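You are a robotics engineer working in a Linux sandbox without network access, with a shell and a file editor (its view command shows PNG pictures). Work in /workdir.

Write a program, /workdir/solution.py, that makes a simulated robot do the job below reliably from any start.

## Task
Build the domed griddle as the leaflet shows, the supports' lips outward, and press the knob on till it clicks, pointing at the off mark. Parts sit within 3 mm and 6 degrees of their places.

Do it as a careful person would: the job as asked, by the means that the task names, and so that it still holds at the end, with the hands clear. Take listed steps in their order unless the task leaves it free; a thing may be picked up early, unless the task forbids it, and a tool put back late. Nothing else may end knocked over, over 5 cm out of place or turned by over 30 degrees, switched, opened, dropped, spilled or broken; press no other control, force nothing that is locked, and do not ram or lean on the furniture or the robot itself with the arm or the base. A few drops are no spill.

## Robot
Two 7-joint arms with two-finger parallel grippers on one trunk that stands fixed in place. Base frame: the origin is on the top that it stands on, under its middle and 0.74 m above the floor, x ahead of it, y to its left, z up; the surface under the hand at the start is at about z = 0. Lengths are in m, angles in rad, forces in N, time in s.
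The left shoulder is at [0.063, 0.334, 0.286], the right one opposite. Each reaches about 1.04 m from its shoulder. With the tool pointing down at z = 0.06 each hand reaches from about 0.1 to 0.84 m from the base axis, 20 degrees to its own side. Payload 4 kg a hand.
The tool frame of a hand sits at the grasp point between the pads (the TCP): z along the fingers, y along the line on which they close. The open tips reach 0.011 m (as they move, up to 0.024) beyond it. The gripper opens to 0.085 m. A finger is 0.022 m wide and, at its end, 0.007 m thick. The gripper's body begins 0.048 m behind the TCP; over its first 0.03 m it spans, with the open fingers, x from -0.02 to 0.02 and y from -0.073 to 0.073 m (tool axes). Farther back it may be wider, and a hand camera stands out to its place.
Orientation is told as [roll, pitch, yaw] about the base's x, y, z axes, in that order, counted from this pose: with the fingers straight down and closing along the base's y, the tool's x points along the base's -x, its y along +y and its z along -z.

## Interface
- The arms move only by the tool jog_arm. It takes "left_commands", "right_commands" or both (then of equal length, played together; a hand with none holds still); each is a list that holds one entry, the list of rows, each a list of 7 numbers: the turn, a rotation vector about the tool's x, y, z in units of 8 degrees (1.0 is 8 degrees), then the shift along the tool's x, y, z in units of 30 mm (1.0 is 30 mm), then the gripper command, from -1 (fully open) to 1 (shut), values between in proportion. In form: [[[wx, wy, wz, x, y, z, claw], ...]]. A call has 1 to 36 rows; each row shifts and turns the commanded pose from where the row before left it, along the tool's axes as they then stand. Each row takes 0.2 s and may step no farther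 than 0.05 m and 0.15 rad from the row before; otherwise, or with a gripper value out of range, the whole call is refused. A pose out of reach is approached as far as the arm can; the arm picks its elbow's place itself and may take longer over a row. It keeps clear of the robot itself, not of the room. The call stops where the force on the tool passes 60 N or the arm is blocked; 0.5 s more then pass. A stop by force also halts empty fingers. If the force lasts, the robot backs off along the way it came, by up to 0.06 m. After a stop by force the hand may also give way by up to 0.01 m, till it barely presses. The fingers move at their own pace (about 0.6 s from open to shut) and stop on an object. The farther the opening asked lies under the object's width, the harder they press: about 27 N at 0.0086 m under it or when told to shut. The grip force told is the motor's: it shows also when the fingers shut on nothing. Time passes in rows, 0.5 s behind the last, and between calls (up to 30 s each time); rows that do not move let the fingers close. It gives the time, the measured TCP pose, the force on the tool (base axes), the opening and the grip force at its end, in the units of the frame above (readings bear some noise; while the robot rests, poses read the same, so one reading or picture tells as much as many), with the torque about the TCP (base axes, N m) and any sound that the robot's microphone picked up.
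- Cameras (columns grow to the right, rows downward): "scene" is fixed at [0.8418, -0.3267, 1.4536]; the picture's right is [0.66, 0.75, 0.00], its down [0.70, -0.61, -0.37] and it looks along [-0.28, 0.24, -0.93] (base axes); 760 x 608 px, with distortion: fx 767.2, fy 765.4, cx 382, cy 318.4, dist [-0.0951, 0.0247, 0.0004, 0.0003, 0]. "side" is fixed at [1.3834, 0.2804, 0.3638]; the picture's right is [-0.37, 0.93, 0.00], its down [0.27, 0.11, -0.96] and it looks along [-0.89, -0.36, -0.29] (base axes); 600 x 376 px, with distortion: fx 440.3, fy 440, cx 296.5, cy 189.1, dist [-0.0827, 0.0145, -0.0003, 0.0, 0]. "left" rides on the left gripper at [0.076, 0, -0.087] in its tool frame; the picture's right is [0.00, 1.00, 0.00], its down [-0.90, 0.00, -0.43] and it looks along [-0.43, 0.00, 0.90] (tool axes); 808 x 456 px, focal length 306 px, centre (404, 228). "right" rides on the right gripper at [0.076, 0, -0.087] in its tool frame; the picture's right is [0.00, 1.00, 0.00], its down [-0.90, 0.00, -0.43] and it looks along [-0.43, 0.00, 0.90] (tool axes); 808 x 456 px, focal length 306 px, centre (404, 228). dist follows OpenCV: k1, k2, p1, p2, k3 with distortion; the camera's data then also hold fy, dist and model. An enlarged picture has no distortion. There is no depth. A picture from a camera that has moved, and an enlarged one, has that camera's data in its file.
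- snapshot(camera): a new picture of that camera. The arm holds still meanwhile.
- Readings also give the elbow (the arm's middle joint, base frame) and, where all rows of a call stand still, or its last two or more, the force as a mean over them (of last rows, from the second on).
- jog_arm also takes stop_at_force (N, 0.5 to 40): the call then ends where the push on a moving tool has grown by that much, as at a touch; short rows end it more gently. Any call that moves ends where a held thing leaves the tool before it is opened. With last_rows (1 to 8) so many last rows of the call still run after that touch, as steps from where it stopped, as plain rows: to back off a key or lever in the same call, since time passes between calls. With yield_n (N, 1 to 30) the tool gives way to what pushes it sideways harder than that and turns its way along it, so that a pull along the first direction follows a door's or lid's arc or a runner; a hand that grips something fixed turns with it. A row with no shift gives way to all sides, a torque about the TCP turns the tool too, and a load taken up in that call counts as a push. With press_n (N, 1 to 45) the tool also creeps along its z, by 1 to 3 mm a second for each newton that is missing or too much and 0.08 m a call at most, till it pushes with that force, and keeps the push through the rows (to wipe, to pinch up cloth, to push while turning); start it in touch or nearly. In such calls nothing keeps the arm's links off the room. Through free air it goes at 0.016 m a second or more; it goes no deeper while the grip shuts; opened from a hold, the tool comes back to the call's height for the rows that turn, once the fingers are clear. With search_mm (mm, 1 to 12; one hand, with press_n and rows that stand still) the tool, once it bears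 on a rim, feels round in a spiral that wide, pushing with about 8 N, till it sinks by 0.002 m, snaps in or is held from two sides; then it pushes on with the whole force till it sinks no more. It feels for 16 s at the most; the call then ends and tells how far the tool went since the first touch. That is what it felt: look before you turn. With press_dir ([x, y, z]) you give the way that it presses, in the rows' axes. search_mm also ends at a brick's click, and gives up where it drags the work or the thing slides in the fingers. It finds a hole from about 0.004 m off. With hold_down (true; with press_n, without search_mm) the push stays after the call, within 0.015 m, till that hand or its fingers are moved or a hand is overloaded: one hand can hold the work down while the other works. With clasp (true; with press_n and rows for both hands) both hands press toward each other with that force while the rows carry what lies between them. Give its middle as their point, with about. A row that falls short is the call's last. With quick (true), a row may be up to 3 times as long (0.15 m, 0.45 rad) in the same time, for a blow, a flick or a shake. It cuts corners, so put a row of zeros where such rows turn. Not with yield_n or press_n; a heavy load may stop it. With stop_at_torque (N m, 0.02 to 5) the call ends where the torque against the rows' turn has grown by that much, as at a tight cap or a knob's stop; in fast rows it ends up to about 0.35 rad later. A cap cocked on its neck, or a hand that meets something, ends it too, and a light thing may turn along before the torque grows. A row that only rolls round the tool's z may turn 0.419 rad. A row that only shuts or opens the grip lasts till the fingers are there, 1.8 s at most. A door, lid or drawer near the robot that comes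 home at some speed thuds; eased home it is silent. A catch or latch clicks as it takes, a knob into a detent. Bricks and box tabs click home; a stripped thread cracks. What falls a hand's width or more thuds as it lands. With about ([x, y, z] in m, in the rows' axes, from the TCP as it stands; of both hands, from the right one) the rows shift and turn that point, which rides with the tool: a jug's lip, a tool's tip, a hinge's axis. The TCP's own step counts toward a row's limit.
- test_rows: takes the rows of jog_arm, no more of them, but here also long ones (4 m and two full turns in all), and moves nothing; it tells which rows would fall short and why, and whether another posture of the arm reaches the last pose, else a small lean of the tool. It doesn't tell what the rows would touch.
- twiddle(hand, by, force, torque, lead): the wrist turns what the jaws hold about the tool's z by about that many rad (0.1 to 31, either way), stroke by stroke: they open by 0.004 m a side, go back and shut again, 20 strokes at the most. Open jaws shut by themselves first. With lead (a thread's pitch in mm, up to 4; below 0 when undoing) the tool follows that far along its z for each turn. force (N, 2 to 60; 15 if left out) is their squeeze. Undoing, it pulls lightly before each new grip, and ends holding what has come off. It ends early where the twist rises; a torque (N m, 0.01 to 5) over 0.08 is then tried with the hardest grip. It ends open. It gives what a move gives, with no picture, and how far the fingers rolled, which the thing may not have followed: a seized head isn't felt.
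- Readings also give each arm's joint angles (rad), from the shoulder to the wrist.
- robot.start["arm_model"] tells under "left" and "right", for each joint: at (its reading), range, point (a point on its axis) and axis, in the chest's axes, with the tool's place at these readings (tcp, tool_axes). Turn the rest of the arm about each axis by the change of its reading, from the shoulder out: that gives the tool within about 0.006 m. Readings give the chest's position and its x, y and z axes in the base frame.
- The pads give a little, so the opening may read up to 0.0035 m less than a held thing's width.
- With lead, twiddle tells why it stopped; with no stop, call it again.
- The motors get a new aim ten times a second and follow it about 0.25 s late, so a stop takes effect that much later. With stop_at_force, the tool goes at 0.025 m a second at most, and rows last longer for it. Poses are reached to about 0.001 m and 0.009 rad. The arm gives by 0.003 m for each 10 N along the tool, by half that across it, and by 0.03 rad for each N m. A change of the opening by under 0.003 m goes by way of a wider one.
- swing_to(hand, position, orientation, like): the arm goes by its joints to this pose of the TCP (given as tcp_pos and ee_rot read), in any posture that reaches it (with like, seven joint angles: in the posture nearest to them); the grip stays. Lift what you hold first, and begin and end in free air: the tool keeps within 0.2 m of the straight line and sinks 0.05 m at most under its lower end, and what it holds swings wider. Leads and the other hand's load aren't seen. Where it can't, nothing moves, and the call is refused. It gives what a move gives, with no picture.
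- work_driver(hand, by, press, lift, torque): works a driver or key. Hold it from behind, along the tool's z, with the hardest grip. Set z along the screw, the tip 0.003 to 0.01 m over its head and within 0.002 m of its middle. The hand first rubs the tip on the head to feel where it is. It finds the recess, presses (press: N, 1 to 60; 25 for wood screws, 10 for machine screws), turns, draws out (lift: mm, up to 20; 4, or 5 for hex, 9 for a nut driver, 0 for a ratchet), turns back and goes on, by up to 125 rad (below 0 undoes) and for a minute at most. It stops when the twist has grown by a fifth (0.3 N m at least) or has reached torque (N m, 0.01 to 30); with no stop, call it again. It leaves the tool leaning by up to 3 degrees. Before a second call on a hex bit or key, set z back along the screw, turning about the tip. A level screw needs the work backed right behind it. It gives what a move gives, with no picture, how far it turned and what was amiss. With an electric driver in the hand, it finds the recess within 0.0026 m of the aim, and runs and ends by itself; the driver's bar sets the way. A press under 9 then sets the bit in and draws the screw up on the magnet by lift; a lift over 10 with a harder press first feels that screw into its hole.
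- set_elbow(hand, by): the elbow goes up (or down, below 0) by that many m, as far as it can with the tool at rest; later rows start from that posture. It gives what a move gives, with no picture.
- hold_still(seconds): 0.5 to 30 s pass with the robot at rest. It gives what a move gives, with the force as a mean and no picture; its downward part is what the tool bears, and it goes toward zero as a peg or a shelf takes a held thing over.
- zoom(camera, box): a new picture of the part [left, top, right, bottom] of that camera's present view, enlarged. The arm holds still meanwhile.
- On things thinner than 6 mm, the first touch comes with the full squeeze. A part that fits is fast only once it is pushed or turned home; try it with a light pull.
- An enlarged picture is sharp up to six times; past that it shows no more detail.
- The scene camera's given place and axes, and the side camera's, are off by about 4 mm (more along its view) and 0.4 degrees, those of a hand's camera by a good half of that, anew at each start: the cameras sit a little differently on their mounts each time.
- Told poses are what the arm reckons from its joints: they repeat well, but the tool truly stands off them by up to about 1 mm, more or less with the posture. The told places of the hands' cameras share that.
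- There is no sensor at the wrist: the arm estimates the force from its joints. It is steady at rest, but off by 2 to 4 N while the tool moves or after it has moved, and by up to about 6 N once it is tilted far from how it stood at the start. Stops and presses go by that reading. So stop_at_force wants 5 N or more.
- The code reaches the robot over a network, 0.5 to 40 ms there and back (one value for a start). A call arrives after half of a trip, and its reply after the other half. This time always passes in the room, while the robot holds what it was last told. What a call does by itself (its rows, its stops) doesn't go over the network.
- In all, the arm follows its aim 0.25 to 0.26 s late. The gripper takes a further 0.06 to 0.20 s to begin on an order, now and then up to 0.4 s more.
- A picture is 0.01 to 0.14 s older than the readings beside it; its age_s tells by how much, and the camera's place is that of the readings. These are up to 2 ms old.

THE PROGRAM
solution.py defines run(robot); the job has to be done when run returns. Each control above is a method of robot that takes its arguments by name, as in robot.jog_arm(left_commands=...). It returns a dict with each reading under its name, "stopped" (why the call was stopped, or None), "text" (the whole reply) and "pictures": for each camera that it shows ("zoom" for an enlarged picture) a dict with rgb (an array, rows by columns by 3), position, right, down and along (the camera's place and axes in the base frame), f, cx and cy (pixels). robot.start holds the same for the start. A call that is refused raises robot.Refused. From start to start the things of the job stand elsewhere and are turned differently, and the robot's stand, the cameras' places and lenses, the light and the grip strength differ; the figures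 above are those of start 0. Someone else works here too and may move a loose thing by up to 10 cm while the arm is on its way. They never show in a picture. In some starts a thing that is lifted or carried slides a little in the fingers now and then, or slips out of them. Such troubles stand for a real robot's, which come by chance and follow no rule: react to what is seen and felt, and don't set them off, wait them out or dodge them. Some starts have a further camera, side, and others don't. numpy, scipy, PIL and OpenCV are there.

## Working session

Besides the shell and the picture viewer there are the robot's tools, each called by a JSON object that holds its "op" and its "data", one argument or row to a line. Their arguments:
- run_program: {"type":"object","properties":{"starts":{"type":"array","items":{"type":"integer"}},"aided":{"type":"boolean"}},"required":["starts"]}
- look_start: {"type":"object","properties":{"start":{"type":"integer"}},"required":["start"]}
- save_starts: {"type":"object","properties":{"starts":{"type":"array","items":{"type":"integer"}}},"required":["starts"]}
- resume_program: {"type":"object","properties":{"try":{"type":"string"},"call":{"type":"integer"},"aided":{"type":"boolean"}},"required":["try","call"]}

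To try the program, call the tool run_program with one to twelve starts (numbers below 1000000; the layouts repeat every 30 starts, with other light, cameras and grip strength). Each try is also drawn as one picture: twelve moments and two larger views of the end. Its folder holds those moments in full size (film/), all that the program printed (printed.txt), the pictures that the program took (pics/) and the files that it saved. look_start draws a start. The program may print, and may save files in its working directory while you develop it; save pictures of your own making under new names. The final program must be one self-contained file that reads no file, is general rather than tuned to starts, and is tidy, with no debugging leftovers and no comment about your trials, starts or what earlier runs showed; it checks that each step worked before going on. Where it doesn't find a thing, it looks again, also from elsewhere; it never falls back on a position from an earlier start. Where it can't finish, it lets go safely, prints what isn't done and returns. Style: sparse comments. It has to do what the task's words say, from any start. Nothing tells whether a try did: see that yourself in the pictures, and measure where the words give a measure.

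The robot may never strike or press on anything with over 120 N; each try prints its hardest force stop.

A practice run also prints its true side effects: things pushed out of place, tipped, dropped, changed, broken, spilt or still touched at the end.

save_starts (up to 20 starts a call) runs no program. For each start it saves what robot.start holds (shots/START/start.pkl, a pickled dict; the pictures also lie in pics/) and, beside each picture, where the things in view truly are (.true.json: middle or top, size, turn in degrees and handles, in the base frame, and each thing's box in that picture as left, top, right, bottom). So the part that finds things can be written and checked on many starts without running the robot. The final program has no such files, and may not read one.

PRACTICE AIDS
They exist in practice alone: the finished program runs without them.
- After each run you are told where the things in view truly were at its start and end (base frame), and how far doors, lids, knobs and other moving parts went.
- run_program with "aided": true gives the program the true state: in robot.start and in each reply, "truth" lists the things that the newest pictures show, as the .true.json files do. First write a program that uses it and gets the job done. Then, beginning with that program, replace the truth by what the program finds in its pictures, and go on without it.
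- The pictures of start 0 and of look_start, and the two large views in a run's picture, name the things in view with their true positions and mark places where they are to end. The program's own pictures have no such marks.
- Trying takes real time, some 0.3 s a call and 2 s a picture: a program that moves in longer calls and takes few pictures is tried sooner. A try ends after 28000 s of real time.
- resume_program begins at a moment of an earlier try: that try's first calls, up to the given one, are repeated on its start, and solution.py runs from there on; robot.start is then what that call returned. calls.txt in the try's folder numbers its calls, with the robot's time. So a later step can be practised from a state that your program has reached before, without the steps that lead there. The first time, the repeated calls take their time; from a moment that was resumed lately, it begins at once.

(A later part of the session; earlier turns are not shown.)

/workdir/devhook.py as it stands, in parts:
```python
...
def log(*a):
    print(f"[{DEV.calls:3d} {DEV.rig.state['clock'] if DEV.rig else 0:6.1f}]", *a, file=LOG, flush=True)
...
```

```bash
cd /workdir && cat > lg.sh <<'EOF'
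#!/bin/sh
# lg.sh run from to : log lines between call numbers
awk -v a=$2 -v b=$3 '{n=substr($0,2,3)+0} n>=a && n<=b' runs/$1/log.txt | grep -v "examine.*False.*edg0.[012]" | sed -e 's/  */ /g; s/\[ /[/g; s/ \]/]/g; s/^\[\([0-9]*\) [0-9.]*\]/\1/; s/ up\[-\?0\. -\?0\. 1\.\]//; s/ [0-9.]*s$//; s/ q\[.*//' | cut -c1-${4:-170}
EOF
chmod +x lg.sh; ./lg.sh 018_start24 132 225
```

```text
132 leaflet fit [515. -24.8 -0.] yaw-134.5 ERR[-1.8 3.1 -0.6] dyaw0.5 tilt0 share0.95
132 rack fit [215. -117.4 -0.] yaw45.2 share0.92
132 examine support True col0.83 edg0.78 [315.2 -187.4 0.] yaw100.4 ERR[0.2 -0.5 -0.1] dyaw0.4 tilt0
133 examine support True col0.81 edg0.79 [251.2 -187.7 -0.1] yaw-94.7 ERR[-0.9 -0.6 -0.3] dyaw0.3 tilt0
133 plan_move support left goal[240.8 95.3 41.5] yaw-162.4 c2.1 w0.0132 lean10
133 > take
134 . jog_a 1 l[250.3 -187.5 145.5] F[-0.5 -0.2 0.] g0.0264 
135 . swing 0 l[251.9 -180.6 115.7] F[-0.3 -0.1 -0.2] g0.026 dq0.04 
136 examine support True col0.90 edg0.85 [251.4 -188.3 0.] yaw-93.3 ERR[-0.6 -1.3 -0.1] dyaw1.7 tilt0
137 . jog_a 1 l[251.2 -182.4 113.8] F[-1. 0.9 0.2] g0.026 
138 . jog_a 15 stop_=7 l[251.3 -186. 46.9] F[-0.7 0.2 0.9] g0.026 
139 . jog_a 1 l[251.3 -185.9 46.7] F[0.1 0.8 0.7] g0.0139 
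140 . jog_a 6 l[251.7 -183.3 108.8] F[-0.1 0.7 0.2] g0.0 STOP in row 6 (left hand): the held thing left the tool 
140 ! take the support slipped out of the fingers
140 ! fit_part the support slipped out of the fingers
140 > fit_part support
141 . swing 0 l[51. 73.6 329.4] F[0.2 0.2 -0.1] g0.0 dq0.05 
142 . swing 0 r[271.4 -167.1 195.] F[1.1 -0.5 0.5] g0.062 dq0.02 
143 > comb support
143 examine support True col0.81 edg0.69 [242.8 -199.4 10.9] yaw176.6 up[-1. -0. -0.] ERR[-0.7 -0.4 -0.1] dyaw-106.4 tilt90
144 plan_move support left goal[240.8 95.3 41.5] yaw-162.4 c3.2 w0.0218 lean20
144 > study support
145 . swing 0 r[439.8 62.6 746.8] F[0.3 -0.2 -1.5] g0.062 dq0.12 
146 . swing 0 l[287. -163.7 140.1] F[-1.5 0.9 0.9] g0.0 dq0.03 
147 leaflet fit [514.8 -24.4 0.] yaw-134.5 ERR[-2. 3.5 -0.6] dyaw0.5 tilt0 share0.73
147 examine support True col0.87 edg0.76 [243.6 -199.7 10.9] yaw-168.9 up[-1. -0. -0.] ERR[0.3 -0.7 -0.1] dyaw-91.9 tilt90
148 examine support True col0.86 edg0.68 [315.4 -186.7 0.] yaw-79.4 ERR[0.4 0.3 -0.1] dyaw-179.4 tilt0
148 plan_move support left goal[354.6 220.1 41.3] yaw77.6 c2.8 w0.0218 lean20
148 > take
149 . jog_a 1 l[287. -163.7 140.2] F[-0.9 0.3 0.7] g0.0347 
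150 . swing 0 r[439.4 62.6 747.] F[-0.7 -0.1 -1.7] g0.062 dq0.12 
151 . swing 0 l[302.9 -189.3 115.] F[0. 0.5 0.2] g0.0347 dq0.04 
152 examine support True col0.92 edg0.85 [315.5 -186.9 -0.] yaw100.5 ERR[0.5 0.1 -0.2] dyaw0.5 tilt0
152 plan_move support left goal[240.8 95.3 41.5] yaw-162.4 c2.7 w0.0218 lean20
153 . jog_a 1 l[302.9 -189.3 115.2] F[0.1 1.4 -0.3] g0.0347 
154 . swing 0 r[420.2 42.4 531.8] F[-0.1 -0.3 -0.5] g0.062 dq0.14 
155 . swing 0 l[303. -189.2 115.1] F[-0.7 1. 0.1] g0.0347 dq0.04 
156 examine support True col0.90 edg0.86 [315.5 -186.8 -0.1] yaw100.6 ERR[0.5 0.2 -0.3] dyaw0.6 tilt0
157 . jog_a 1 l[303. -189.2 115.1] F[-1. 1.5 -0.3] g0.0347 
158 . jog_a 15 stop_=7 l[308.1 -188.3 46.] F[-1. 1.8 -0.3] g0.0347 
159 . jog_a 1 l[308.1 -188.3 46.2] F[-2.2 1.2 1.1] g0.022 
160 . jog_a 6 l[301.4 -190.1 115.] F[-0.8 0.7 -1.8] g0.022 
161 . swing 0 r[439.9 62.7 747.8] F[-0.3 -0.2 -1.6] g0.062 dq0.15 
161 route left 2
162 . swing 0 l[291.5 -126. 210.4] F[-1.3 -0.4 -1.5] g0.022 dq0.02 
163 . swing 0 l[252.9 67.8 152.4] F[-0.6 -0.2 -0.6] g0.0 dq0.05 STOP (left hand): the held thing left the tool HEARD thud
163 ! fit_part the support slipped out of the fingers
163 > fit_part support
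164 . swing 0 l[265.5 45.7 195.9] F[-0.6 0.6 -0.6] g0.0 dq0.00 
165 > comb support
165 examine support True col0.89 edg0.66 [259.3 -22.2 6.6] yaw29.0 up[-0. -1. 0.] ERR[-0.2 -0.6 -0.4] dyaw1.0 tilt90
165 examine support False col-0.83 edg0.44 [348.6 195.6 46.6] yaw-15.2 up[0. -1. 0.] ERR[-50.6 160.6 -20.4] dyaw27.8 tilt0
165 examine support False col-0.15 edg0.30 [439.2 99.2 46.6] yaw136.0 up[-0. -1. -0.] ERR[15.3 20.6 -20.4] dyaw179.0 tilt0
165 examine support False col-0.84 edg0.43 [351.7 188.5 40.] yaw-103.1 ERR[-54.3 128.5 -1.2] dyaw-60.1 tilt0
165 examine support False col-0.99 edg0.30 [363.2 108.1 40.] yaw-111.4 ERR[-42.8 48.1 -1.1] dyaw-68.4 tilt0
165 examine support False col0.28 edg0.33 [428. 72.1 46.6] yaw-59.3 up[0. 1. -0.] ERR[-0.2 -1.1 -20.4] dyaw-16.3 tilt0
165 examine support False col-0.93 edg0.31 [316.3 88.3 40.] yaw-86.3 ERR[-89.7 28.3 -1.1] dyaw-43.3 tilt0
165 examine support False col-0.98 edg0.41 [330.1 -21. 40.] yaw-42.5 ERR[73.1 53. -28.2] dyaw92.5 tilt0
166 plan_move support NONE
166 > study support
167 . swing 0 l[249.8 -223.5 130.5] F[-0.8 0.5 0.2] g0.0 dq0.01 
168 leaflet fit [515.2 -25.8 0.] yaw-134.6 ERR[-1.6 2.1 -0.5] dyaw0.4 tilt0 share0.73
169 examine support True col0.85 edg0.82 [243.6 -199.5 10.9] yaw56.5 up[-1. 0. -0.] ERR[0. -0.6 -0.1] dyaw133.5 tilt90
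169 plan_move support NONE
169 plan_move support NONE
169 plan_move support NONE
169 > study support
170 . swing 0 l[245.1 1.6 126.9] F[-0.7 -0.1 0.1] g0.0 dq0.00 
171 rack fit [215.9 -117.7 -0.] yaw45.2 share0.90
171 examine knob False col0.08 edg0.46 [206.9 26. 0.] yaw-124.7 ERR[-5.1 2. -0.7] dyaw2.3 tilt0
172 examine support True col0.77 edg0.74 [259.2 -22. 6.6] yaw28.9 up[-0. -1. -0.] ERR[-0.3 -0.3 -0.4] dyaw0.9 tilt90
172 plan_move support NONE
172 plan_move support NONE
172 plan_move support left goal[450. 575. 0.] yaw-45.0 c6.3 w0.0132 lean20
172 > take
173 . jog_a 1 l[245.1 1.2 126.8] F[-0.7 -0.3 0.6] g0.026 
174 . swing 0 r[439.7 62.6 747.6] F[0.5 -0.9 -0.8] g0.062 dq0.15 
174 route left 2
175 . swing 0 l[189. -63.4 147.5] F[1. 1.1 0.5] g0.026 dq0.02 
176 . swing 0 l[254.3 -242.2 114.8] F[-0.8 -0.1 0.4] g0.026 dq0.04 
177 examine support True col0.88 edg0.86 [242.9 -198.9 10.9] yaw-146.9 up[-1. -0. 0.] ERR[-0.6 0.1 -0.1] dyaw-69.9 tilt90
178 . jog_a 1 l[254.4 -242.1 114.8] F[-0.8 -0.5 0.8] g0.026 
179 . jog_a 19 stop_=7 l[251.7 -232.2 30.2] F[-0.3 -1. 0.9] g0.026 
180 . jog_a 1 l[252.1 -233.5 30.7] F[-0.8 -0.9 -0.1] g0.0139 
181 . jog_a 7 l[254.4 -242. 115.7] F[-0.7 -0.1 0.1] g0.0139 
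181 > set_down left
181 route left 2
182 . swing 0 l[210.4 -87.3 254.4] F[1.5 -0.5 -0.4] g0.0139 dq0.05 
183 . swing 0 l[482.2 215.7 180.1] F[1.6 0.9 -0.6] g0.0139 dq0.01 
184 . swing 0 l[395. 630.2 150.] F[1.1 3. -2.] g0.0139 dq0.01 
185 . jog_a 6 l[436.7 587.5 64.6] F[0.4 3.1 -0.5] g0.0139 
185 > ease_down
186 . jog_a 11 stop_=6 l[436.4 587.8 35.4] F[-0.1 2.8 1.8] g0.0139 STOP in row 10 (left hand): touch 
187 . jog_a 1 l[436.4 587.9 35.4] F[0.1 3. 1.1] g0.0239 
188 . jog_a 10 l[398.7 625.1 140.1] F[-0.2 1.4 -0.7] g0.0245 
188 > fit_part support
188 plan_move support NONE
188 > study support
189 . swing 0 r[244.5 -0.1 126.1] F[0.2 -1.1 0.2] g0.062 dq0.03 
190 leaflet fit [517.5 -31.3 0.] yaw-135.6 ERR[0.8 -3.5 -0.5] dyaw-0.6 tilt0 share0.92
190 rack fit [215.1 -117.3 -0.] yaw45.1 share0.78
190 examine knob True col0.21 edg0.60 [210.9 24.2 -0.] yaw-129.9 ERR[-1.1 0.2 -0.7] dyaw-2.9 tilt0
191 examine support True col0.67 edg0.81 [259. -21.7 6.6] yaw28.5 up[0. -1. -0.] ERR[-0.4 -0. -0.4] dyaw0.5 tilt90
191 plan_move support NONE
191 plan_move support NONE
191 plan_move support left goal[240.8 95.3 41.5] yaw-162.4 c1.9 w0.0132 lean10
191 > study support
191 route left 2
192 . swing 0 l[415.4 658.2 138.1] F[0.1 0.5 0.4] g0.0239 dq0.01 
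193 . swing 0 l[448.5 576.1 147.1] F[-0.6 1.3 0.] g0.0239 dq0.01 
195 examine support True col0.81 edg0.77 [450.5 572. 1.] yaw-44.8 ERR[0.5 -0.9 0.9] dyaw0.2 tilt0
195 plan_move support left goal[240.8 95.3 41.5] yaw-162.4 c1.7 w0.0218 lean10
195 > take
196 . jog_a 1 l[448.5 576.2 146.7] F[0. -0.4 -0.4] g0.0353 
197 . swing 0 l[454.5 576.9 115.1] F[-0.4 -0.1 -0.2] g0.0353 dq0.03 
198 examine support True col0.87 edg0.85 [450.1 572.7 1.] yaw-44.8 up[0. -0.01 1.] ERR[0.2 -0.2 0.8] dyaw0.2 tilt0
199 . jog_a 1 l[454.6 576.8 115.2] F[0.1 -0.2 1.] g0.0353 
200 . jog_a 15 stop_=7 l[452.8 574.8 48.2] F[0.9 -0.2 0.6] g0.0353 
201 . jog_a 1 l[452.9 574.8 48.4] F[0.4 -0.4 1.3] g0.022 
202 . jog_a 6 l[455.3 578.2 114.9] F[-0.5 0.6 -2.] g0.022 
203 . swing 0 r[439. 62.2 747.8] F[-0.6 -0.5 -0.3] g0.062 dq0.03 
203 route left 2
204 . swing 0 l[548. 292. 185.4] F[-0.5 1.4 -0.2] g0.0 dq0.01 
204 ! fit_part the support slipped out of the fingers
204 > fit_part support
205 . swing 0 l[548.1 292.4 185.3] F[-0.7 2.1 -0.4] g0.0 dq0.22 STOP (left hand): the held thing left the tool 
205 ! fit_part stopped (left hand): the held thing left the tool; the commanded pose is now the measured one
205 > fit_part support
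206 . swing 0 l[423.8 323.9 195.4] F[-0.8 0.8 -0.7] g0.0 dq0.05 
207 > comb support
207 examine support True col0.88 edg0.67 [478.6 212.7 10.9] yaw24.4 up[1. 0. -0.] ERR[0.2 -1.2 -0.1] dyaw-176.6 tilt90
207 examine support True col0.87 edg0.67 [478.6 212.8 10.9] yaw24.8 up[1. 0. -0.] ERR[0.2 -1.2 -0.1] dyaw-176.2 tilt90
208 plan_move support NONE
208 > study support
209 . swing 0 r[245.2 1.1 126.5] F[-0.7 -0.2 -0.2] g0.062 dq0.01 
210 rack fit [215. -117.1 0.] yaw45.0 share0.90
210 examine knob True col0.22 edg0.57 [210.8 24.4 -0.] yaw-129.5 ERR[-1.2 0.4 -0.7] dyaw-2.5 tilt0
211 examine support True col0.74 edg0.74 [258.8 -21.6 6.7] yaw28.6 up[0. -1. -0.] ERR[-0.5 0.1 -0.4] dyaw0.6 tilt90
211 plan_move support NONE
211 plan_move support NONE
211 plan_move support left goal[354.6 220.1 41.3] yaw77.6 c4.1 w0.0132 lean20
211 > study support
212 . swing 0 l[496.7 193.2 130.9] F[0.4 0.6 1.2] g0.0 dq0.02 
213 leaflet fit [519.3 -28.5 0.] yaw-135.1 ERR[2.6 -0.7 -0.5] dyaw-0.1 tilt0 share0.90
214 examine support True col0.91 edg0.72 [477.9 213.5 10.9] yaw-134.0 up[1. -0. 0.] ERR[-0.4 -0.4 -0.1] dyaw25.0 tilt90
214 plan_move support left goal[354.6 220.1 41.3] yaw77.6 c4.1 w0.0132 lean20
214 > take
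215 . jog_a 1 l[496.7 193.1 130.8] F[-0.6 1. 0.9] g0.026 
216 . swing 0 r[238.4 -144.9 329.6] F[0.2 -1. 0.4] g0.062 dq0.06 
217 . swing 0 l[509.6 182.5 115.2] F[0.6 0.2 0.] g0.026 dq0.00 
218 examine support True col0.92 edg0.63 [478.2 213.2 10.9] yaw-152.7 up[1. -0. 0.] ERR[-0.3 -0.8 -0.1] dyaw6.3 tilt90
219 . jog_a 1 l[509.7 182.4 115.3] F[-0.3 -0.3 0.2] g0.026 
220 . jog_a 19 stop_=7 l[503. 189.6 29.5] F[-0.2 0.6 1.2] g0.026 
221 . jog_a 1 l[503. 189.6 29.6] F[-0.4 0.2 0.7] g0.0139 
222 . jog_a 7 l[510.6 181.8 115.6] F[-0.1 0.7 -1.] g0.0139 
222 route left 3
223 . swing 0 l[469.3 259.9 130.8] F[0.9 -0.1 -1.7] g0.0139 dq0.03 
224 . swing 0 l[350.1 212.6 129.6] F[2.1 0.8 -0.3] g0.0139 dq0.04 
225 . swing 0 l[365.2 268.7 150.2] F[1.7 2.2 -2.8] g0.0139 dq0.04 
```

```bash
cd /workdir && ls && wc -l src/*.py && cat src/a_head.py src/b_shapes.py src/c_models.py
```

```text
alltruth.txt
build.sh
dev.py
devhook.py
e1.py
exp.py
fake.py
fix.npy
geo.pkl
geo.py
geo2.py
geo3.py
harness.py
lg.sh
lib0.py
mont.py
pics
replay.py
runs
shots
slips.py
solution.py
src
start0
t.py
t1.py
t2.py
t3.py
t4.py
t5.py
t6.py
v
  119 src/a_head.py
   61 src/b_shapes.py
  114 src/c_models.py
  164 src/d_view.py
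  212 src/e_find.py
  106 src/f_arm.py
  193 src/g_room.py
  121 src/h_grips.py
   89 src/i_dome.py
  148 src/j_rig.py
   61 src/k_worker.py
  234 src/l_finder.py
  345 src/m_job.py
 1967 total
"""Builds the domed griddle: burner body, flame ring, cap, three supports, knob, dome."""
import copy
import itertools
from types import SimpleNamespace

import cv2
import numpy as np
from scipy.spatial import ConvexHull
from scipy.spatial.transform import Rotation

PI = np.pi
X, Y, Z = np.eye(3)
HANDS = ("left", "right")
TOOL_DOWN = np.diag([-1.0, 1.0, -1.0])
CAMERA_AT = np.array([0.076, 0.0, -0.087])
CAMERA_AXES = np.array([[0, 1, 0], [-0.9026, 0, -0.4305], [-0.4305, 0, 0.9026]]).T


class Trouble(Exception):
    """A step went wrong; the caller may try it again."""


class Refusal(Trouble):
    """The robot turned a call down; nothing moved."""


class Slip(Trouble):
    """A thing left the fingers."""

    def __init__(self, message, place):
        super().__init__(message)
        self.place = place


class Plan(SimpleNamespace):
    """What a planner chose."""


# ---------------------------------------------------------------- frames


def turn(vector):
    return Rotation.from_rotvec(np.array(vector, float)).as_matrix()


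def turn_vector(matrix):
    return Rotation.from_matrix(matrix).as_rotvec()


def frame(at=(0, 0, 0), axes=None, yaw=0.0):
    T = np.eye(4)
    T[:3, :3] = turn(Z * yaw) if axes is None else axes
    T[:3, 3] = at
    return T


def inv(T):
    return frame(-T[:3, :3].T @ T[:3, 3], T[:3, :3].T)


def apply(T, points):
    return np.asarray(points) @ T[:3, :3].T + T[:3, 3]


def apply_each(poses, points):
    return points @ poses[:, :3, :3].transpose(0, 2, 1) + poses[:, None, :3, 3]


def shifted(T, by):
    T = T.copy()
    T[..., :3, 3] += by
    return T


def raised(T, by):
    return shifted(T, Z * by)


def yaw_of(T):
    return float(np.arctan2(T[1, 0], T[0, 0]))


def wrap(angle, period=2 * PI):
    return (angle + period / 2) % period - period / 2


def unit(v):
    return v / np.maximum(np.linalg.norm(v, axis=-1, keepdims=True), 1e-12)


def apart(A, B):
    """Distance and angle between two poses."""
    return np.linalg.norm(A[:3, 3] - B[:3, 3]), np.linalg.norm(turn_vector(A[:3, :3].T @ B[:3, :3]))


def between(A, B, share):
    R = A[:3, :3] @ turn(share * turn_vector(A[:3, :3].T @ B[:3, :3]))
    return frame(A[:3, 3] + share * (B[:3, 3] - A[:3, 3]), R)


def line(A, B, stride=0.04, twist=0.13):
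    """Poses from A (left out) to B, one for each row."""
    distance, angle = apart(A, B)
    count = int(max(distance / stride, angle / twist)) + 1
    return [between(A, B, (k + 1) / count) for k in range(count)]


def circle(radius, z, count=32):
    a = np.arange(count) * 2 * PI / count
    return np.c_[radius * np.cos(a), radius * np.sin(a), np.full(count, float(z))]


def corners(xs, ys, zs):
    return np.array(list(itertools.product(xs, ys, zs)), float)


BALL = unit(np.delete(corners((-1, 0, 1), (-1, 0, 1), (-1, 0, 1)), 13, 0))


# ---------------------------------------------------------------- shapes


class Shape:
    """Convex solids, with marks (painted or sunk outlines on level faces), sampled along their edges."""

    def __init__(self, solids, marks=(), spacing=0.001):
        self.solids = [np.asarray(s, float) for s in solids]
        self.planes, lines = [], []
        for solid in self.solids:
            hull = ConvexHull(solid)
            self.planes.append(np.unique(hull.equations.round(5), axis=0))
            normal = hull.equations[:, :3]
            for i, (face, beside) in enumerate(zip(hull.simplices, hull.neighbors)):
                for k, j in enumerate(beside):
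                    if j > i and normal[i] @ normal[j] < 0.9999:
                        lines.append((*solid[np.delete(face, k)], normal[i], normal[j]))
        for outline, facing in marks:
            lines += [(a, b, facing, -facing) for a, b in zip(outline, np.roll(outline, -1, 0))]
        rows = []
        for a, b, one, other in lines:
            count = max(1, round(np.linalg.norm(b - a) / spacing))
            rows += [(a + (b - a) * (k + 0.5) / count, unit(b - a), one, other) for k in range(count)]
        self.points, self.tangents, self.one, self.other = np.array(rows).transpose(1, 0, 2)
        bend = (self.one * self.other).sum(1)
        self.mark, self.sharp = bend < -0.999, bend < 0.9
        self.vertices = np.vstack(self.solids)
        self.middle = (self.vertices.min(0) + self.vertices.max(0)) / 2
        self.half = self.vertices.max(0) - self.middle
        self.bounds = [np.vstack([p, np.c_[BALL, -(s @ BALL.T).max(0)]]) for p, s in zip(self.planes, self.solids)]
        self.radius = np.linalg.norm(self.vertices - self.middle, axis=1).max()

    def distance(self, points):
        return np.min([(points @ p[:, :3].T + p[:, 3]).max(-1) for p in self.bounds], 0)

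    def hides(self, eye, points, slack=0.0002):
        hidden = np.zeros(len(points), bool)
        for p in self.planes:
            start = p[:, :3] @ eye + p[:, 3] + slack
            rate = (points - eye) @ p[:, :3].T
            t = -start / np.where(np.abs(rate) < 1e-12, 1e-12, rate)
            hidden |= np.where(rate < 0, t, 0).max(1).clip(0) < np.where(rate >= 0, t, 1).min(1).clip(max=1)
        return hidden

    def edges(self, eye):
        """Indices of the edge samples that show from eye."""
        to_eye = unit(eye - self.points)
        a, b = (to_eye * self.one).sum(1) > 0, (to_eye * self.other).sum(1) > 0
        shown = np.flatnonzero(np.where(self.mark, a, (a != b) | (a & self.sharp)))
        return shown[~self.hides(eye, self.points[shown])]


def disc(radius, low, high, bevel=0.0, count=36):
    rings = [(radius - bevel, low), (radius, low + bevel), (radius, high - bevel), (radius - bevel, high)]
    return np.vstack([circle(r, z, count) for r, z in (rings if bevel else rings[1:3])])


def rectangle(xs, ys, z):
    return corners(xs, ys, [z])[[0, 1, 3, 2]]


# ---------------------------------------------------------------- the things, in metres

PLATE = 0.04
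PLATE_HALF = np.array([0.115, 0.1375])
BURNER = np.array([0.0, 0.0225, 0.0])
STEM = np.array([0.0, -0.106, 0.0])
SOCKETS = [frame(BURNER, yaw=a) @ frame(0.0975 * X) for a in np.radians([90, 210, 330])]
TABLE_HALF = np.array([0.6, 0.425])
HANDLE = np.array([0.13, 0.0, 0.022])


def base_shape():
    solids = [corners([-0.115, 0.115], [-0.1375, 0.1375], [0.01, PLATE]),
              disc(0.003, PLATE, PLATE + 0.023, count=16) + BURNER + 0.035 * X,
              disc(0.003, PLATE, PLATE + 0.015, 0.0009, 16) + STEM]
    paint = PLATE + 0.0003
    marks = [circle(0.0157, PLATE) + BURNER, rectangle([-0.1002, 0.1002], [-0.135, -0.077], paint),
             np.array([[0, -0.0888, paint], [0.0042, -0.0786, paint], [-0.0042, -0.0786, paint]])]
    for T in SOCKETS:
        solids.append(apply(T, corners([-0.0139, 0.0139], [-0.012, 0.012], [PLATE, PLATE + 0.0116])))
        marks.append(apply(T, rectangle([-0.0075, 0.0075], [-0.0055, 0.0055], PLATE + 0.0116)))
    return Shape(solids, [(m, Z) for m in marks], 0.0015)


def dome_shape():
    ball = (0.1**2 + 0.045**2) / 0.09
    rings = [circle(r, 0.055 - ball + np.sqrt(ball**2 - r**2), 48) for r in np.linspace(0.1, 0.01, 6)]
    solids = [np.vstack([circle(0.1, 0, 48)] + rings)]
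    for side in (1, -1):
        solids.append(disc(0.009, -0.034, 0.034, 0.002, 20)[:, [0, 2, 1]] + HANDLE * [side, 1, 1])
        solids += [corners([side * 0.085, side * 0.13], [y - 0.004, y + 0.004], [0.0215, 0.0235]) for y in (0.022, -0.022)]
    return Shape(solids, spacing=0.003)


def leaflet_shape():
    slope = frame((0, -0.0965, 0.003), turn(np.radians(59.8) * X))
    board = apply(slope, corners([-0.21, 0.21], [0, 0.303], [-0.002, 0]))
    strut = apply(slope, rectangle([-0.18, 0.18], [0.01, 0.29], -0.003))
    panels = [rectangle([-0.2015, 0.2015], [0.009, 0.272], 0), rectangle([-0.067, 0.067], [0.009, 0.272], 0),
              rectangle([-0.2015, 0.2015], [0.097, 0.184], 0)]
    return Shape([board, corners([-0.21, 0.21], [-0.092, 0.097], [0, 0.003]), np.vstack([strut, strut * [1, 1, 0]])],
                 [(apply(slope, panel), slope[:3, 2]) for panel in panels], 0.005)


FORK = [corners([0.025, 0.0397], [s * 0.0042, s * 0.0076], [0.016, 0.024]) for s in (1, -1)]
POINTER = rectangle([-0.0016, 0.0016], [0.001, 0.0145], 0.021)
LIP = np.vstack([corners([0.0042, 0.0109], [-0.0066, 0.0066], [0.0407]),
                 corners([0.0087, 0.0109], [-0.0066, 0.0066], [0.0517])])
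RACK_HOLES = [frame((x, 0, 0.005)) for x in (-0.06, 0, 0.06)]

SHAPES = {
    "base": base_shape(),
    "body": Shape([disc(0.015, 0, 0.017, 0.0008), disc(0.0259, 0.016, 0.022, 0.0008),
                   disc(0.0259, 0.022, 0.032, 0.0008)] + FORK,
                  [(circle(0.0192, 0.032, 36), Z), (circle(0.011, 0, 36), -Z)], 0.0015),
    "ring": Shape([disc(0.0177, 0, 0.01, 0.0008), disc(0.0277, 0.009, 0.022, 0.0005)],
                  [(circle(0.0153, 0.022, 36), Z), (circle(0.0153, 0, 36), -Z)], 0.0015),
    "cap": Shape([disc(0.014, 0, 0.01, 0.001), disc(0.0278, 0.008, 0.017, 0.0018)], spacing=0.0015),
    "knob": Shape([disc(0.0165, 0, 0.0143, 0.0005), disc(0.0165, 0.0143, 0.0206, 0.002)],
                  [(POINTER, Z), (circle(0.0038, 0, 16), -Z)], 0.0015),
    "support": Shape([corners([-0.0068, 0.0068], [-0.0046, 0.0046], [0, 0.011]),
                      corners([-0.0109, 0.0109], [-0.0066, 0.0066], [0.011, 0.0407]), LIP]),
    "dome": dome_shape(),
    "rack": Shape([corners([-0.08, 0.08], [-0.016, 0.016], [0, 0.016])],
                  [(apply(T, rectangle([-0.0075, 0.0075], [-0.0055, 0.0055], 0.011)), Z) for T in RACK_HOLES], 0.003),
    "leaflet": leaflet_shape(),
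    "trunk": Shape([disc(0.052, 0, 0.08, count=12), corners([-0.125, 0.082], [-0.032, 0.032], [0.065, 0.13]),
                    np.vstack([circle(0.024, 0.1, 8) + 0.01 * X, circle(0.024, 0.9, 8) - 0.232 * X]),
                    corners([-0.3, -0.09], [-0.06, 0.06], [0.75, 0.95])], spacing=1),
    "column": Shape([disc(0.056, 0, 0.33, count=12)], spacing=1),
}

# Where each part ends, on the base; the supports have a socket each.
SEATS = {
    "body": [frame(BURNER + 0.024 * Z)],
    "ring": [frame(BURNER + 0.048 * Z)],
    "cap": [frame(BURNER + 0.0635 * Z)],
    "support": [raised(T, 0.041) for T in SOCKETS],
    "knob": [frame(STEM + 0.041 * Z)],
    "dome": [frame(BURNER + 0.0817 * Z)],
}
ROUND = ("ring", "cap")


def tip_of(gap):
    """How far the finger tips reach past the TCP; they swing out as the gripper shuts."""
    return 0.0572 * np.sqrt(1 - (gap / 0.1143 - 0.094) ** 2) - 0.0324


def hand_balls(gap):
    """Centres (tool frame) and radii of balls that cover the hand."""
    tip, half = tip_of(gap), gap / 2
    across, along = (-0.0095, -0.005, 0, 0.005, 0.0095), tip - np.array([0.0015, 0.007, 0.014, 0.023, 0.033])
    finger = [(*p, 0.0015) for p in corners(across, [half + 0.0015], along)]
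    finger += [(*p, 0.0015) for p in corners(across[::2], [half + 0.006], along[:1])]
    finger += [(*p, 0.004) for p in corners([-0.0065, 0, 0.0065], [half + 0.0095], along[1:] - 0.003)]
    finger += [(0, half + 0.014, tip - 0.053, 0.016), (0, 0.03 + 0.6 * half, -0.06, 0.019),
               (0, 0.042 + 0.3 * half, -0.08, 0.019), (0, 0.017, -0.068, 0.021), (0.058, 0.02, -0.155, 0.03)]
    rest = [(0, 0, -0.1, 0.042), (0, 0, -0.135, 0.043), (-0.042, 0, -0.1, 0.026), (0.081, 0, -0.098, 0.025),
            (0.055, 0, -0.11, 0.015)]
    balls = np.vstack([finger, np.array(finger) * [1, -1, 1, 1], rest])
    return balls[:, :3], balls[:, 3]


def hand_outline(gap):
    """The parts of the hand that its own camera sees."""
    tip, half = tip_of(gap), gap / 2
    finger = [corners([-0.0125, 0.0125], [half - 0.0005, half + 0.016], [tip + 0.0015, tip - 0.04]),
              np.vstack([corners([-0.016, 0.016], [half - 0.003, half + 0.033], [tip - 0.04]),
                         corners([-0.021, 0.021], [0.002, 0.075], [-0.075])])]
    palm = corners([-0.021, 0.021], [-0.035, 0.035], [-0.046, -0.08])
    return finger + [f * [1, -1, 1] for f in finger] + [palm]
```

```bash
cd /workdir && cat src/l_finder.py
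```

```text
# ---------------------------------------------------------------- keeping track of things

# How many there are of each kind, and the score from which a sighting counts; big things come first.
WANTED = {"base": (1, 0.4), "dome": (1, 0.25), "leaflet": (1, 0.4), "rack": (1, 0.35), "ring": (1, 0.45),
          "support": (3, 0.3), "cap": (1, 0.42), "body": (1, 0.48), "knob": (1, 0.5)}


def fills(thing, place):
    """Whether a part is in the place, not counting turns that make no difference."""
    T = inv(place) @ thing.pose
    idle = yaw_of(T) - (0 if thing.kind in ROUND else wrap(yaw_of(T), PI if thing.kind == "dome" else 2 * PI))
    distance, angle = apart(frame(yaw=idle), T)
    return distance < 0.0025 and angle < 0.085


def distance_between(one, another):
    return np.linalg.norm(one.middle - another.middle)


class Finder(Mover):
    """Keeps what is known of the room up to date."""

    def __init__(self, robot):
        super().__init__(robot)
        self.refuted, self.tour = [], []

    def behind(self, views, thing):
        """The views, told what may hide the thing."""
        carried = [(load.thing.shape, self.rig.tool(hand) @ load.grip) for hand, load in self.rig.loads().items()
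                   if load.thing is not thing]
        near = [(t.shape, t.pose) for t in self.room.things
                if t is not thing and distance_between(t, thing) < t.shape.radius + thing.shape.radius + 0.06]
        for view in views:
            view.blockers = carried + near
        return views

    def missing(self, kind):
        return WANTED[kind][0] - len(self.room.all(kind))

    def candidates(self, kind, views, count):
        """The likeliest places on the table for one more thing of that kind."""
        room = self.room
        taken = [t.middle for t in room.things if t.kind in PAINT] + [p for k, p in self.refuted if k == kind]

        def allowed(points, _):
            free = room.inland(points) > 0
            for middle in taken if kind in PAINT else ():
                free &= np.linalg.norm(points - middle * [1, 1, 0], axis=-1) > 0.028
            return free

        views = [copy.copy(view) for view in views]
        covers = [t for t in room.things if t.kind not in (*PAINT, "rack") or t.seat is not None]
        for view in views:
            view.clear = view.draw(view.clear.copy(), [apply(t.pose, s) for t in covers for s in t.shape.solids], 0)
        return scan(kind, views, room.table[:2, 3], 0.72, 0.004 if kind in PAINT else 0.006, allowed, count)

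    def spot(self, views):
        """Adds the missing things that the views show."""
        for kind, (_, sure) in WANTED.items():
            for score, T in self.candidates(kind, views, self.missing(kind)) if self.missing(kind) else ():
                if score > sure:
                    thing = Thing(kind, T)
                    if kind not in PAINT:
                        thing.pose = fit_pose(thing.shape, T, self.behind(views, thing), LEVEL, ROUGH)[0]
                    self.room.things.append(thing)

    def survey(self):
        rig, room = self.rig, self.room
        views = [rig.view(camera, rig.state["pictures"][camera]) for camera in ("scene", *HANDS)]
        room.table = scan("table", views, (0.35, 0), 0.5, 0.012)[0][1]
        self.spot(views)
        room.set_walls()

    def plan_tour(self, first):
        places = apply(self.room.table, patch((-0.45, 0.45), (-0.28, 0.28), 0, (4, 3)))
        places = [*places, *(base.middle for base in self.room.all("base"))]
        self.tour = [first * [1, 1, 0], *sorted(places, key=lambda place: np.linalg.norm(place - first))]
        self.refuted = []

    def forget(self, thing):
        """Drops a thing that isn't where it was thought to be."""
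        self.room.things.remove(thing)
        if thing.seen or not self.tour:
            self.plan_tour(thing.middle)
        if not thing.seen:
            self.refuted.append((thing.kind, thing.middle))

    def comb(self, kind, view):
        """Tries the likeliest places in a hand's view, on the table and on the base, for a missing part."""
        tiles = apply(self.room.one("base").pose, patch((-0.08, 0.08), (-0.1, 0.1), PLATE, (4, 5)))
        poses = [T for score, T in self.candidates(kind, [view], 4) if score > 0.1]
        poses += [frame(tile) for tile in tiles if view.holds(view.project(tile), 20) and view.scale(tile) > 700]
        taken = [t.middle for t in self.room.things] + [p for k, p in self.refuted if k == kind]
        found = [(seen.score, thing) for thing in (Thing(kind, T) for T in poses)
                 if (seen := self.examine(thing, [view], 0.03))
                 and np.linalg.norm(taken - thing.middle, axis=1).min() > 0.012]
        if found:
            self.room.things.append(max(found, key=lambda f: f[0])[1])

    def search(self, kind):
        """Looks from place to place till all things of that kind are known; returns the loose ones."""
        rig, room = self.rig, self.room
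        if self.missing(kind) and not self.tour:
            self.plan_tour(room.table[:3, 3])
        while self.missing(kind) and self.tour:
            point = self.tour.pop(0)
            if any(len(room.lookouts(hand, point, 0.3)[0]) for hand in HANDS):
                view = rig.snapshot(self.visit(point, 0.3))
                if kind in PAINT:
                    self.comb(kind, view)
                self.spot([view, rig.snapshot("scene")])
        if not room.loose(kind):
            raise Trouble(f"the {kind} is nowhere to be seen")
        return room.loose(kind)

    def move_base(self, T):
        base = self.room.one("base")
        for thing in self.room.things:
            if thing.seat is not None:
                thing.pose = T @ inv(base.pose) @ thing.pose
        base.pose = T

    def calibrate(self, hand):
        """Finds how the hand's camera sits on its mount, from three views of the base."""
        rig, (base,), views = self.rig, self.search("base"), []
        for offset in circle(0.04, PLATE, 3):
            self.visit(apply(base.pose, offset), 0.27, [hand], views)
            views += self.behind([rig.snapshot(hand)], base)
        self.move_base(scan("base", views, base.middle, 0.13, 0.004)[0][1])

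        def poses(x):
            T = base.pose @ frame((*x[6:8], 0), yaw=x[8])
            return [view.told @ inv(nudge(x[:6])) @ inv(view.told) @ T for view in views]

        spread = [0.003] * 3 + [0.005] * 3 + [0.005, 0.005, 0.05]
        x, share = fit_edges(base.shape, self.behind(views, base), poses, spread, (0.008,) + COARSE)
        if share < 0.35:
            raise Trouble("the base doesn't show clearly")
        rig.fixes[hand] = nudge(x[:6])
        self.move_base(base.pose @ frame((*x[6:8], 0), yaw=x[8]))

    def measure_base(self, views, reaches=COARSE):
        base = self.room.one("base")
        T, share = fit_pose(base.shape, base.pose, self.behind(views, base), LEVEL, reaches)
        if share < 0.35:
            T = scan("base", [views[0], self.rig.snapshot("scene")], base.middle, 0.13, 0.004)[0][1]
            T, share = fit_round(base.shape, T, views, LEVEL, 0.01)
            if share < 0.35:
                raise Trouble("the base doesn't show clearly")
        self.move_base(T)

    def measure_dome(self, views):
        dome = self.room.one("dome")
        T, share = fit_round(dome.shape, dome.pose, self.behind(views, dome), LEVEL, 0.012)
        if share < 0.45:
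            rough = scan("dome", views, dome.middle, 0.14, 0.004)[0][1]
            T, share = max((T, share), fit_round(dome.shape, rough, views, LEVEL, 0.012),
                           fit_round(dome.shape, dome.pose, views, LEANING, 0.012), key=lambda fit: fit[1])
        if share < 0.35:
            self.forget(dome)
            raise Trouble("the dome isn't where it was")
        dome.pose, dome.seen = T, True

    def examine(self, thing, views, within, spread=RESTING):
        """Finds how a loose part lies, near where it is thought to be."""
        room, kind = self.room, thing.kind
        at = np.r_[thing.middle[:2], PLATE * (thing.middle[2] > PLATE)]
        holes = [room.one("base").pose @ seat for seat in room.free_seats(kind)]
        if kind == "support":
            holes += [rack.pose @ T for rack in room.all("rack") for T in RACK_HOLES]
        holes = [T for T in holes if np.linalg.norm(T[:2, 3] - at[:2]) < within + 0.01]
        poses = [T for roll in ROLLS[kind] for T in rests(kind, at, roll, 15 if kind == "support" or roll[0] % 180 else 360)]
        poses += [T @ frame(yaw=yaw) for T in holes for yaw in (0, PI)]
        solid = [t for t in room.things if t.kind in ("base", "dome", "rack") or t.seat is not None]

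        def possible(T):
            points = apply(T, thing.shape.points[::5])
            sunk = T[2, 2] > 0.9 and any(apart(T, hole)[0] < 0.004 for hole in holes)
            return sunk or min(points[:, 2].min(), *(t.distance(points).min() for t in solid)) > -0.003

        seen = identify(kind, self.behind(views, thing), poses + [thing.pose], within, spread, possible)
        if seen:
            thing.pose = seen.pose
        return seen

    def look_round(self, thing, view):
        """Brings what stands near the thing up to date."""
        room = self.room
        for fixture in room.loose("rack", "leaflet"):
            views = self.behind([view], fixture)
            if fixture.distance(thing.middle) < 0.15 and len(edge_samples(fixture.shape, fixture.pose, view)[0]) > 90:
                T, share = fit_round(fixture.shape, fixture.pose, views, LEVEL, 0.008)
                fixture.pose = T if share > 0.4 else fixture.pose
        for near in room.loose(*PAINT):
            if near is not thing and distance_between(near, thing) < 0.13 and not self.examine(near, [view], 0.025):
                if view.unblocked(near.middle + near.shape.radius * BALL).all():
                    self.forget(near)
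        self.spot([view])

    def study(self, thing, hands=HANDS):
        """Looks at a loose part and its neighbours from close by."""
        rig = self.rig
        hand = self.visit(thing.middle, 0.22, hands)
        self.look_round(thing, rig.snapshot(hand))
        views = [rig.zoom(hand, thing.middle, 0.06)]
        if not self.examine(thing, views, 0.028):
            views.append(rig.zoom(self.visit(thing.middle, 0.22, HANDS, views), thing.middle, 0.06))
            if not (self.examine(thing, views[1:], 0.028) or self.examine(thing, views, 0.028, LEANING)):
                self.forget(thing)
                raise Trouble(f"the {thing.kind} isn't where it was")
        thing.seen = True

    def sits(self, thing, hand):
        """Whether the hand's camera shows the part on its seat."""
        place = self.room.one("base").pose @ thing.seat
        views = self.behind([self.rig.zoom(hand, apply(place, thing.shape.middle), 0.045)], thing)
        seen = identify(thing.kind, views, [place, place @ frame(yaw=PI)], 0.004, SEATED)
        if seen:
            thing.pose = seen.pose
        return bool(seen) and fills(thing, place)

    def check(self, thing):
        """Takes a closer look, from two sides if need be, at a part that may not sit right."""
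        views = []
        for _ in range(2):
            hand = self.visit(thing.middle, 0.2, HANDS, views)
            views = [self.rig.snapshot(hand)]
            self.measure_base(views)
            if self.sits(thing, hand):
                return
        thing.seat = None
        raise Trouble(f"the {thing.kind} doesn't sit right")
```

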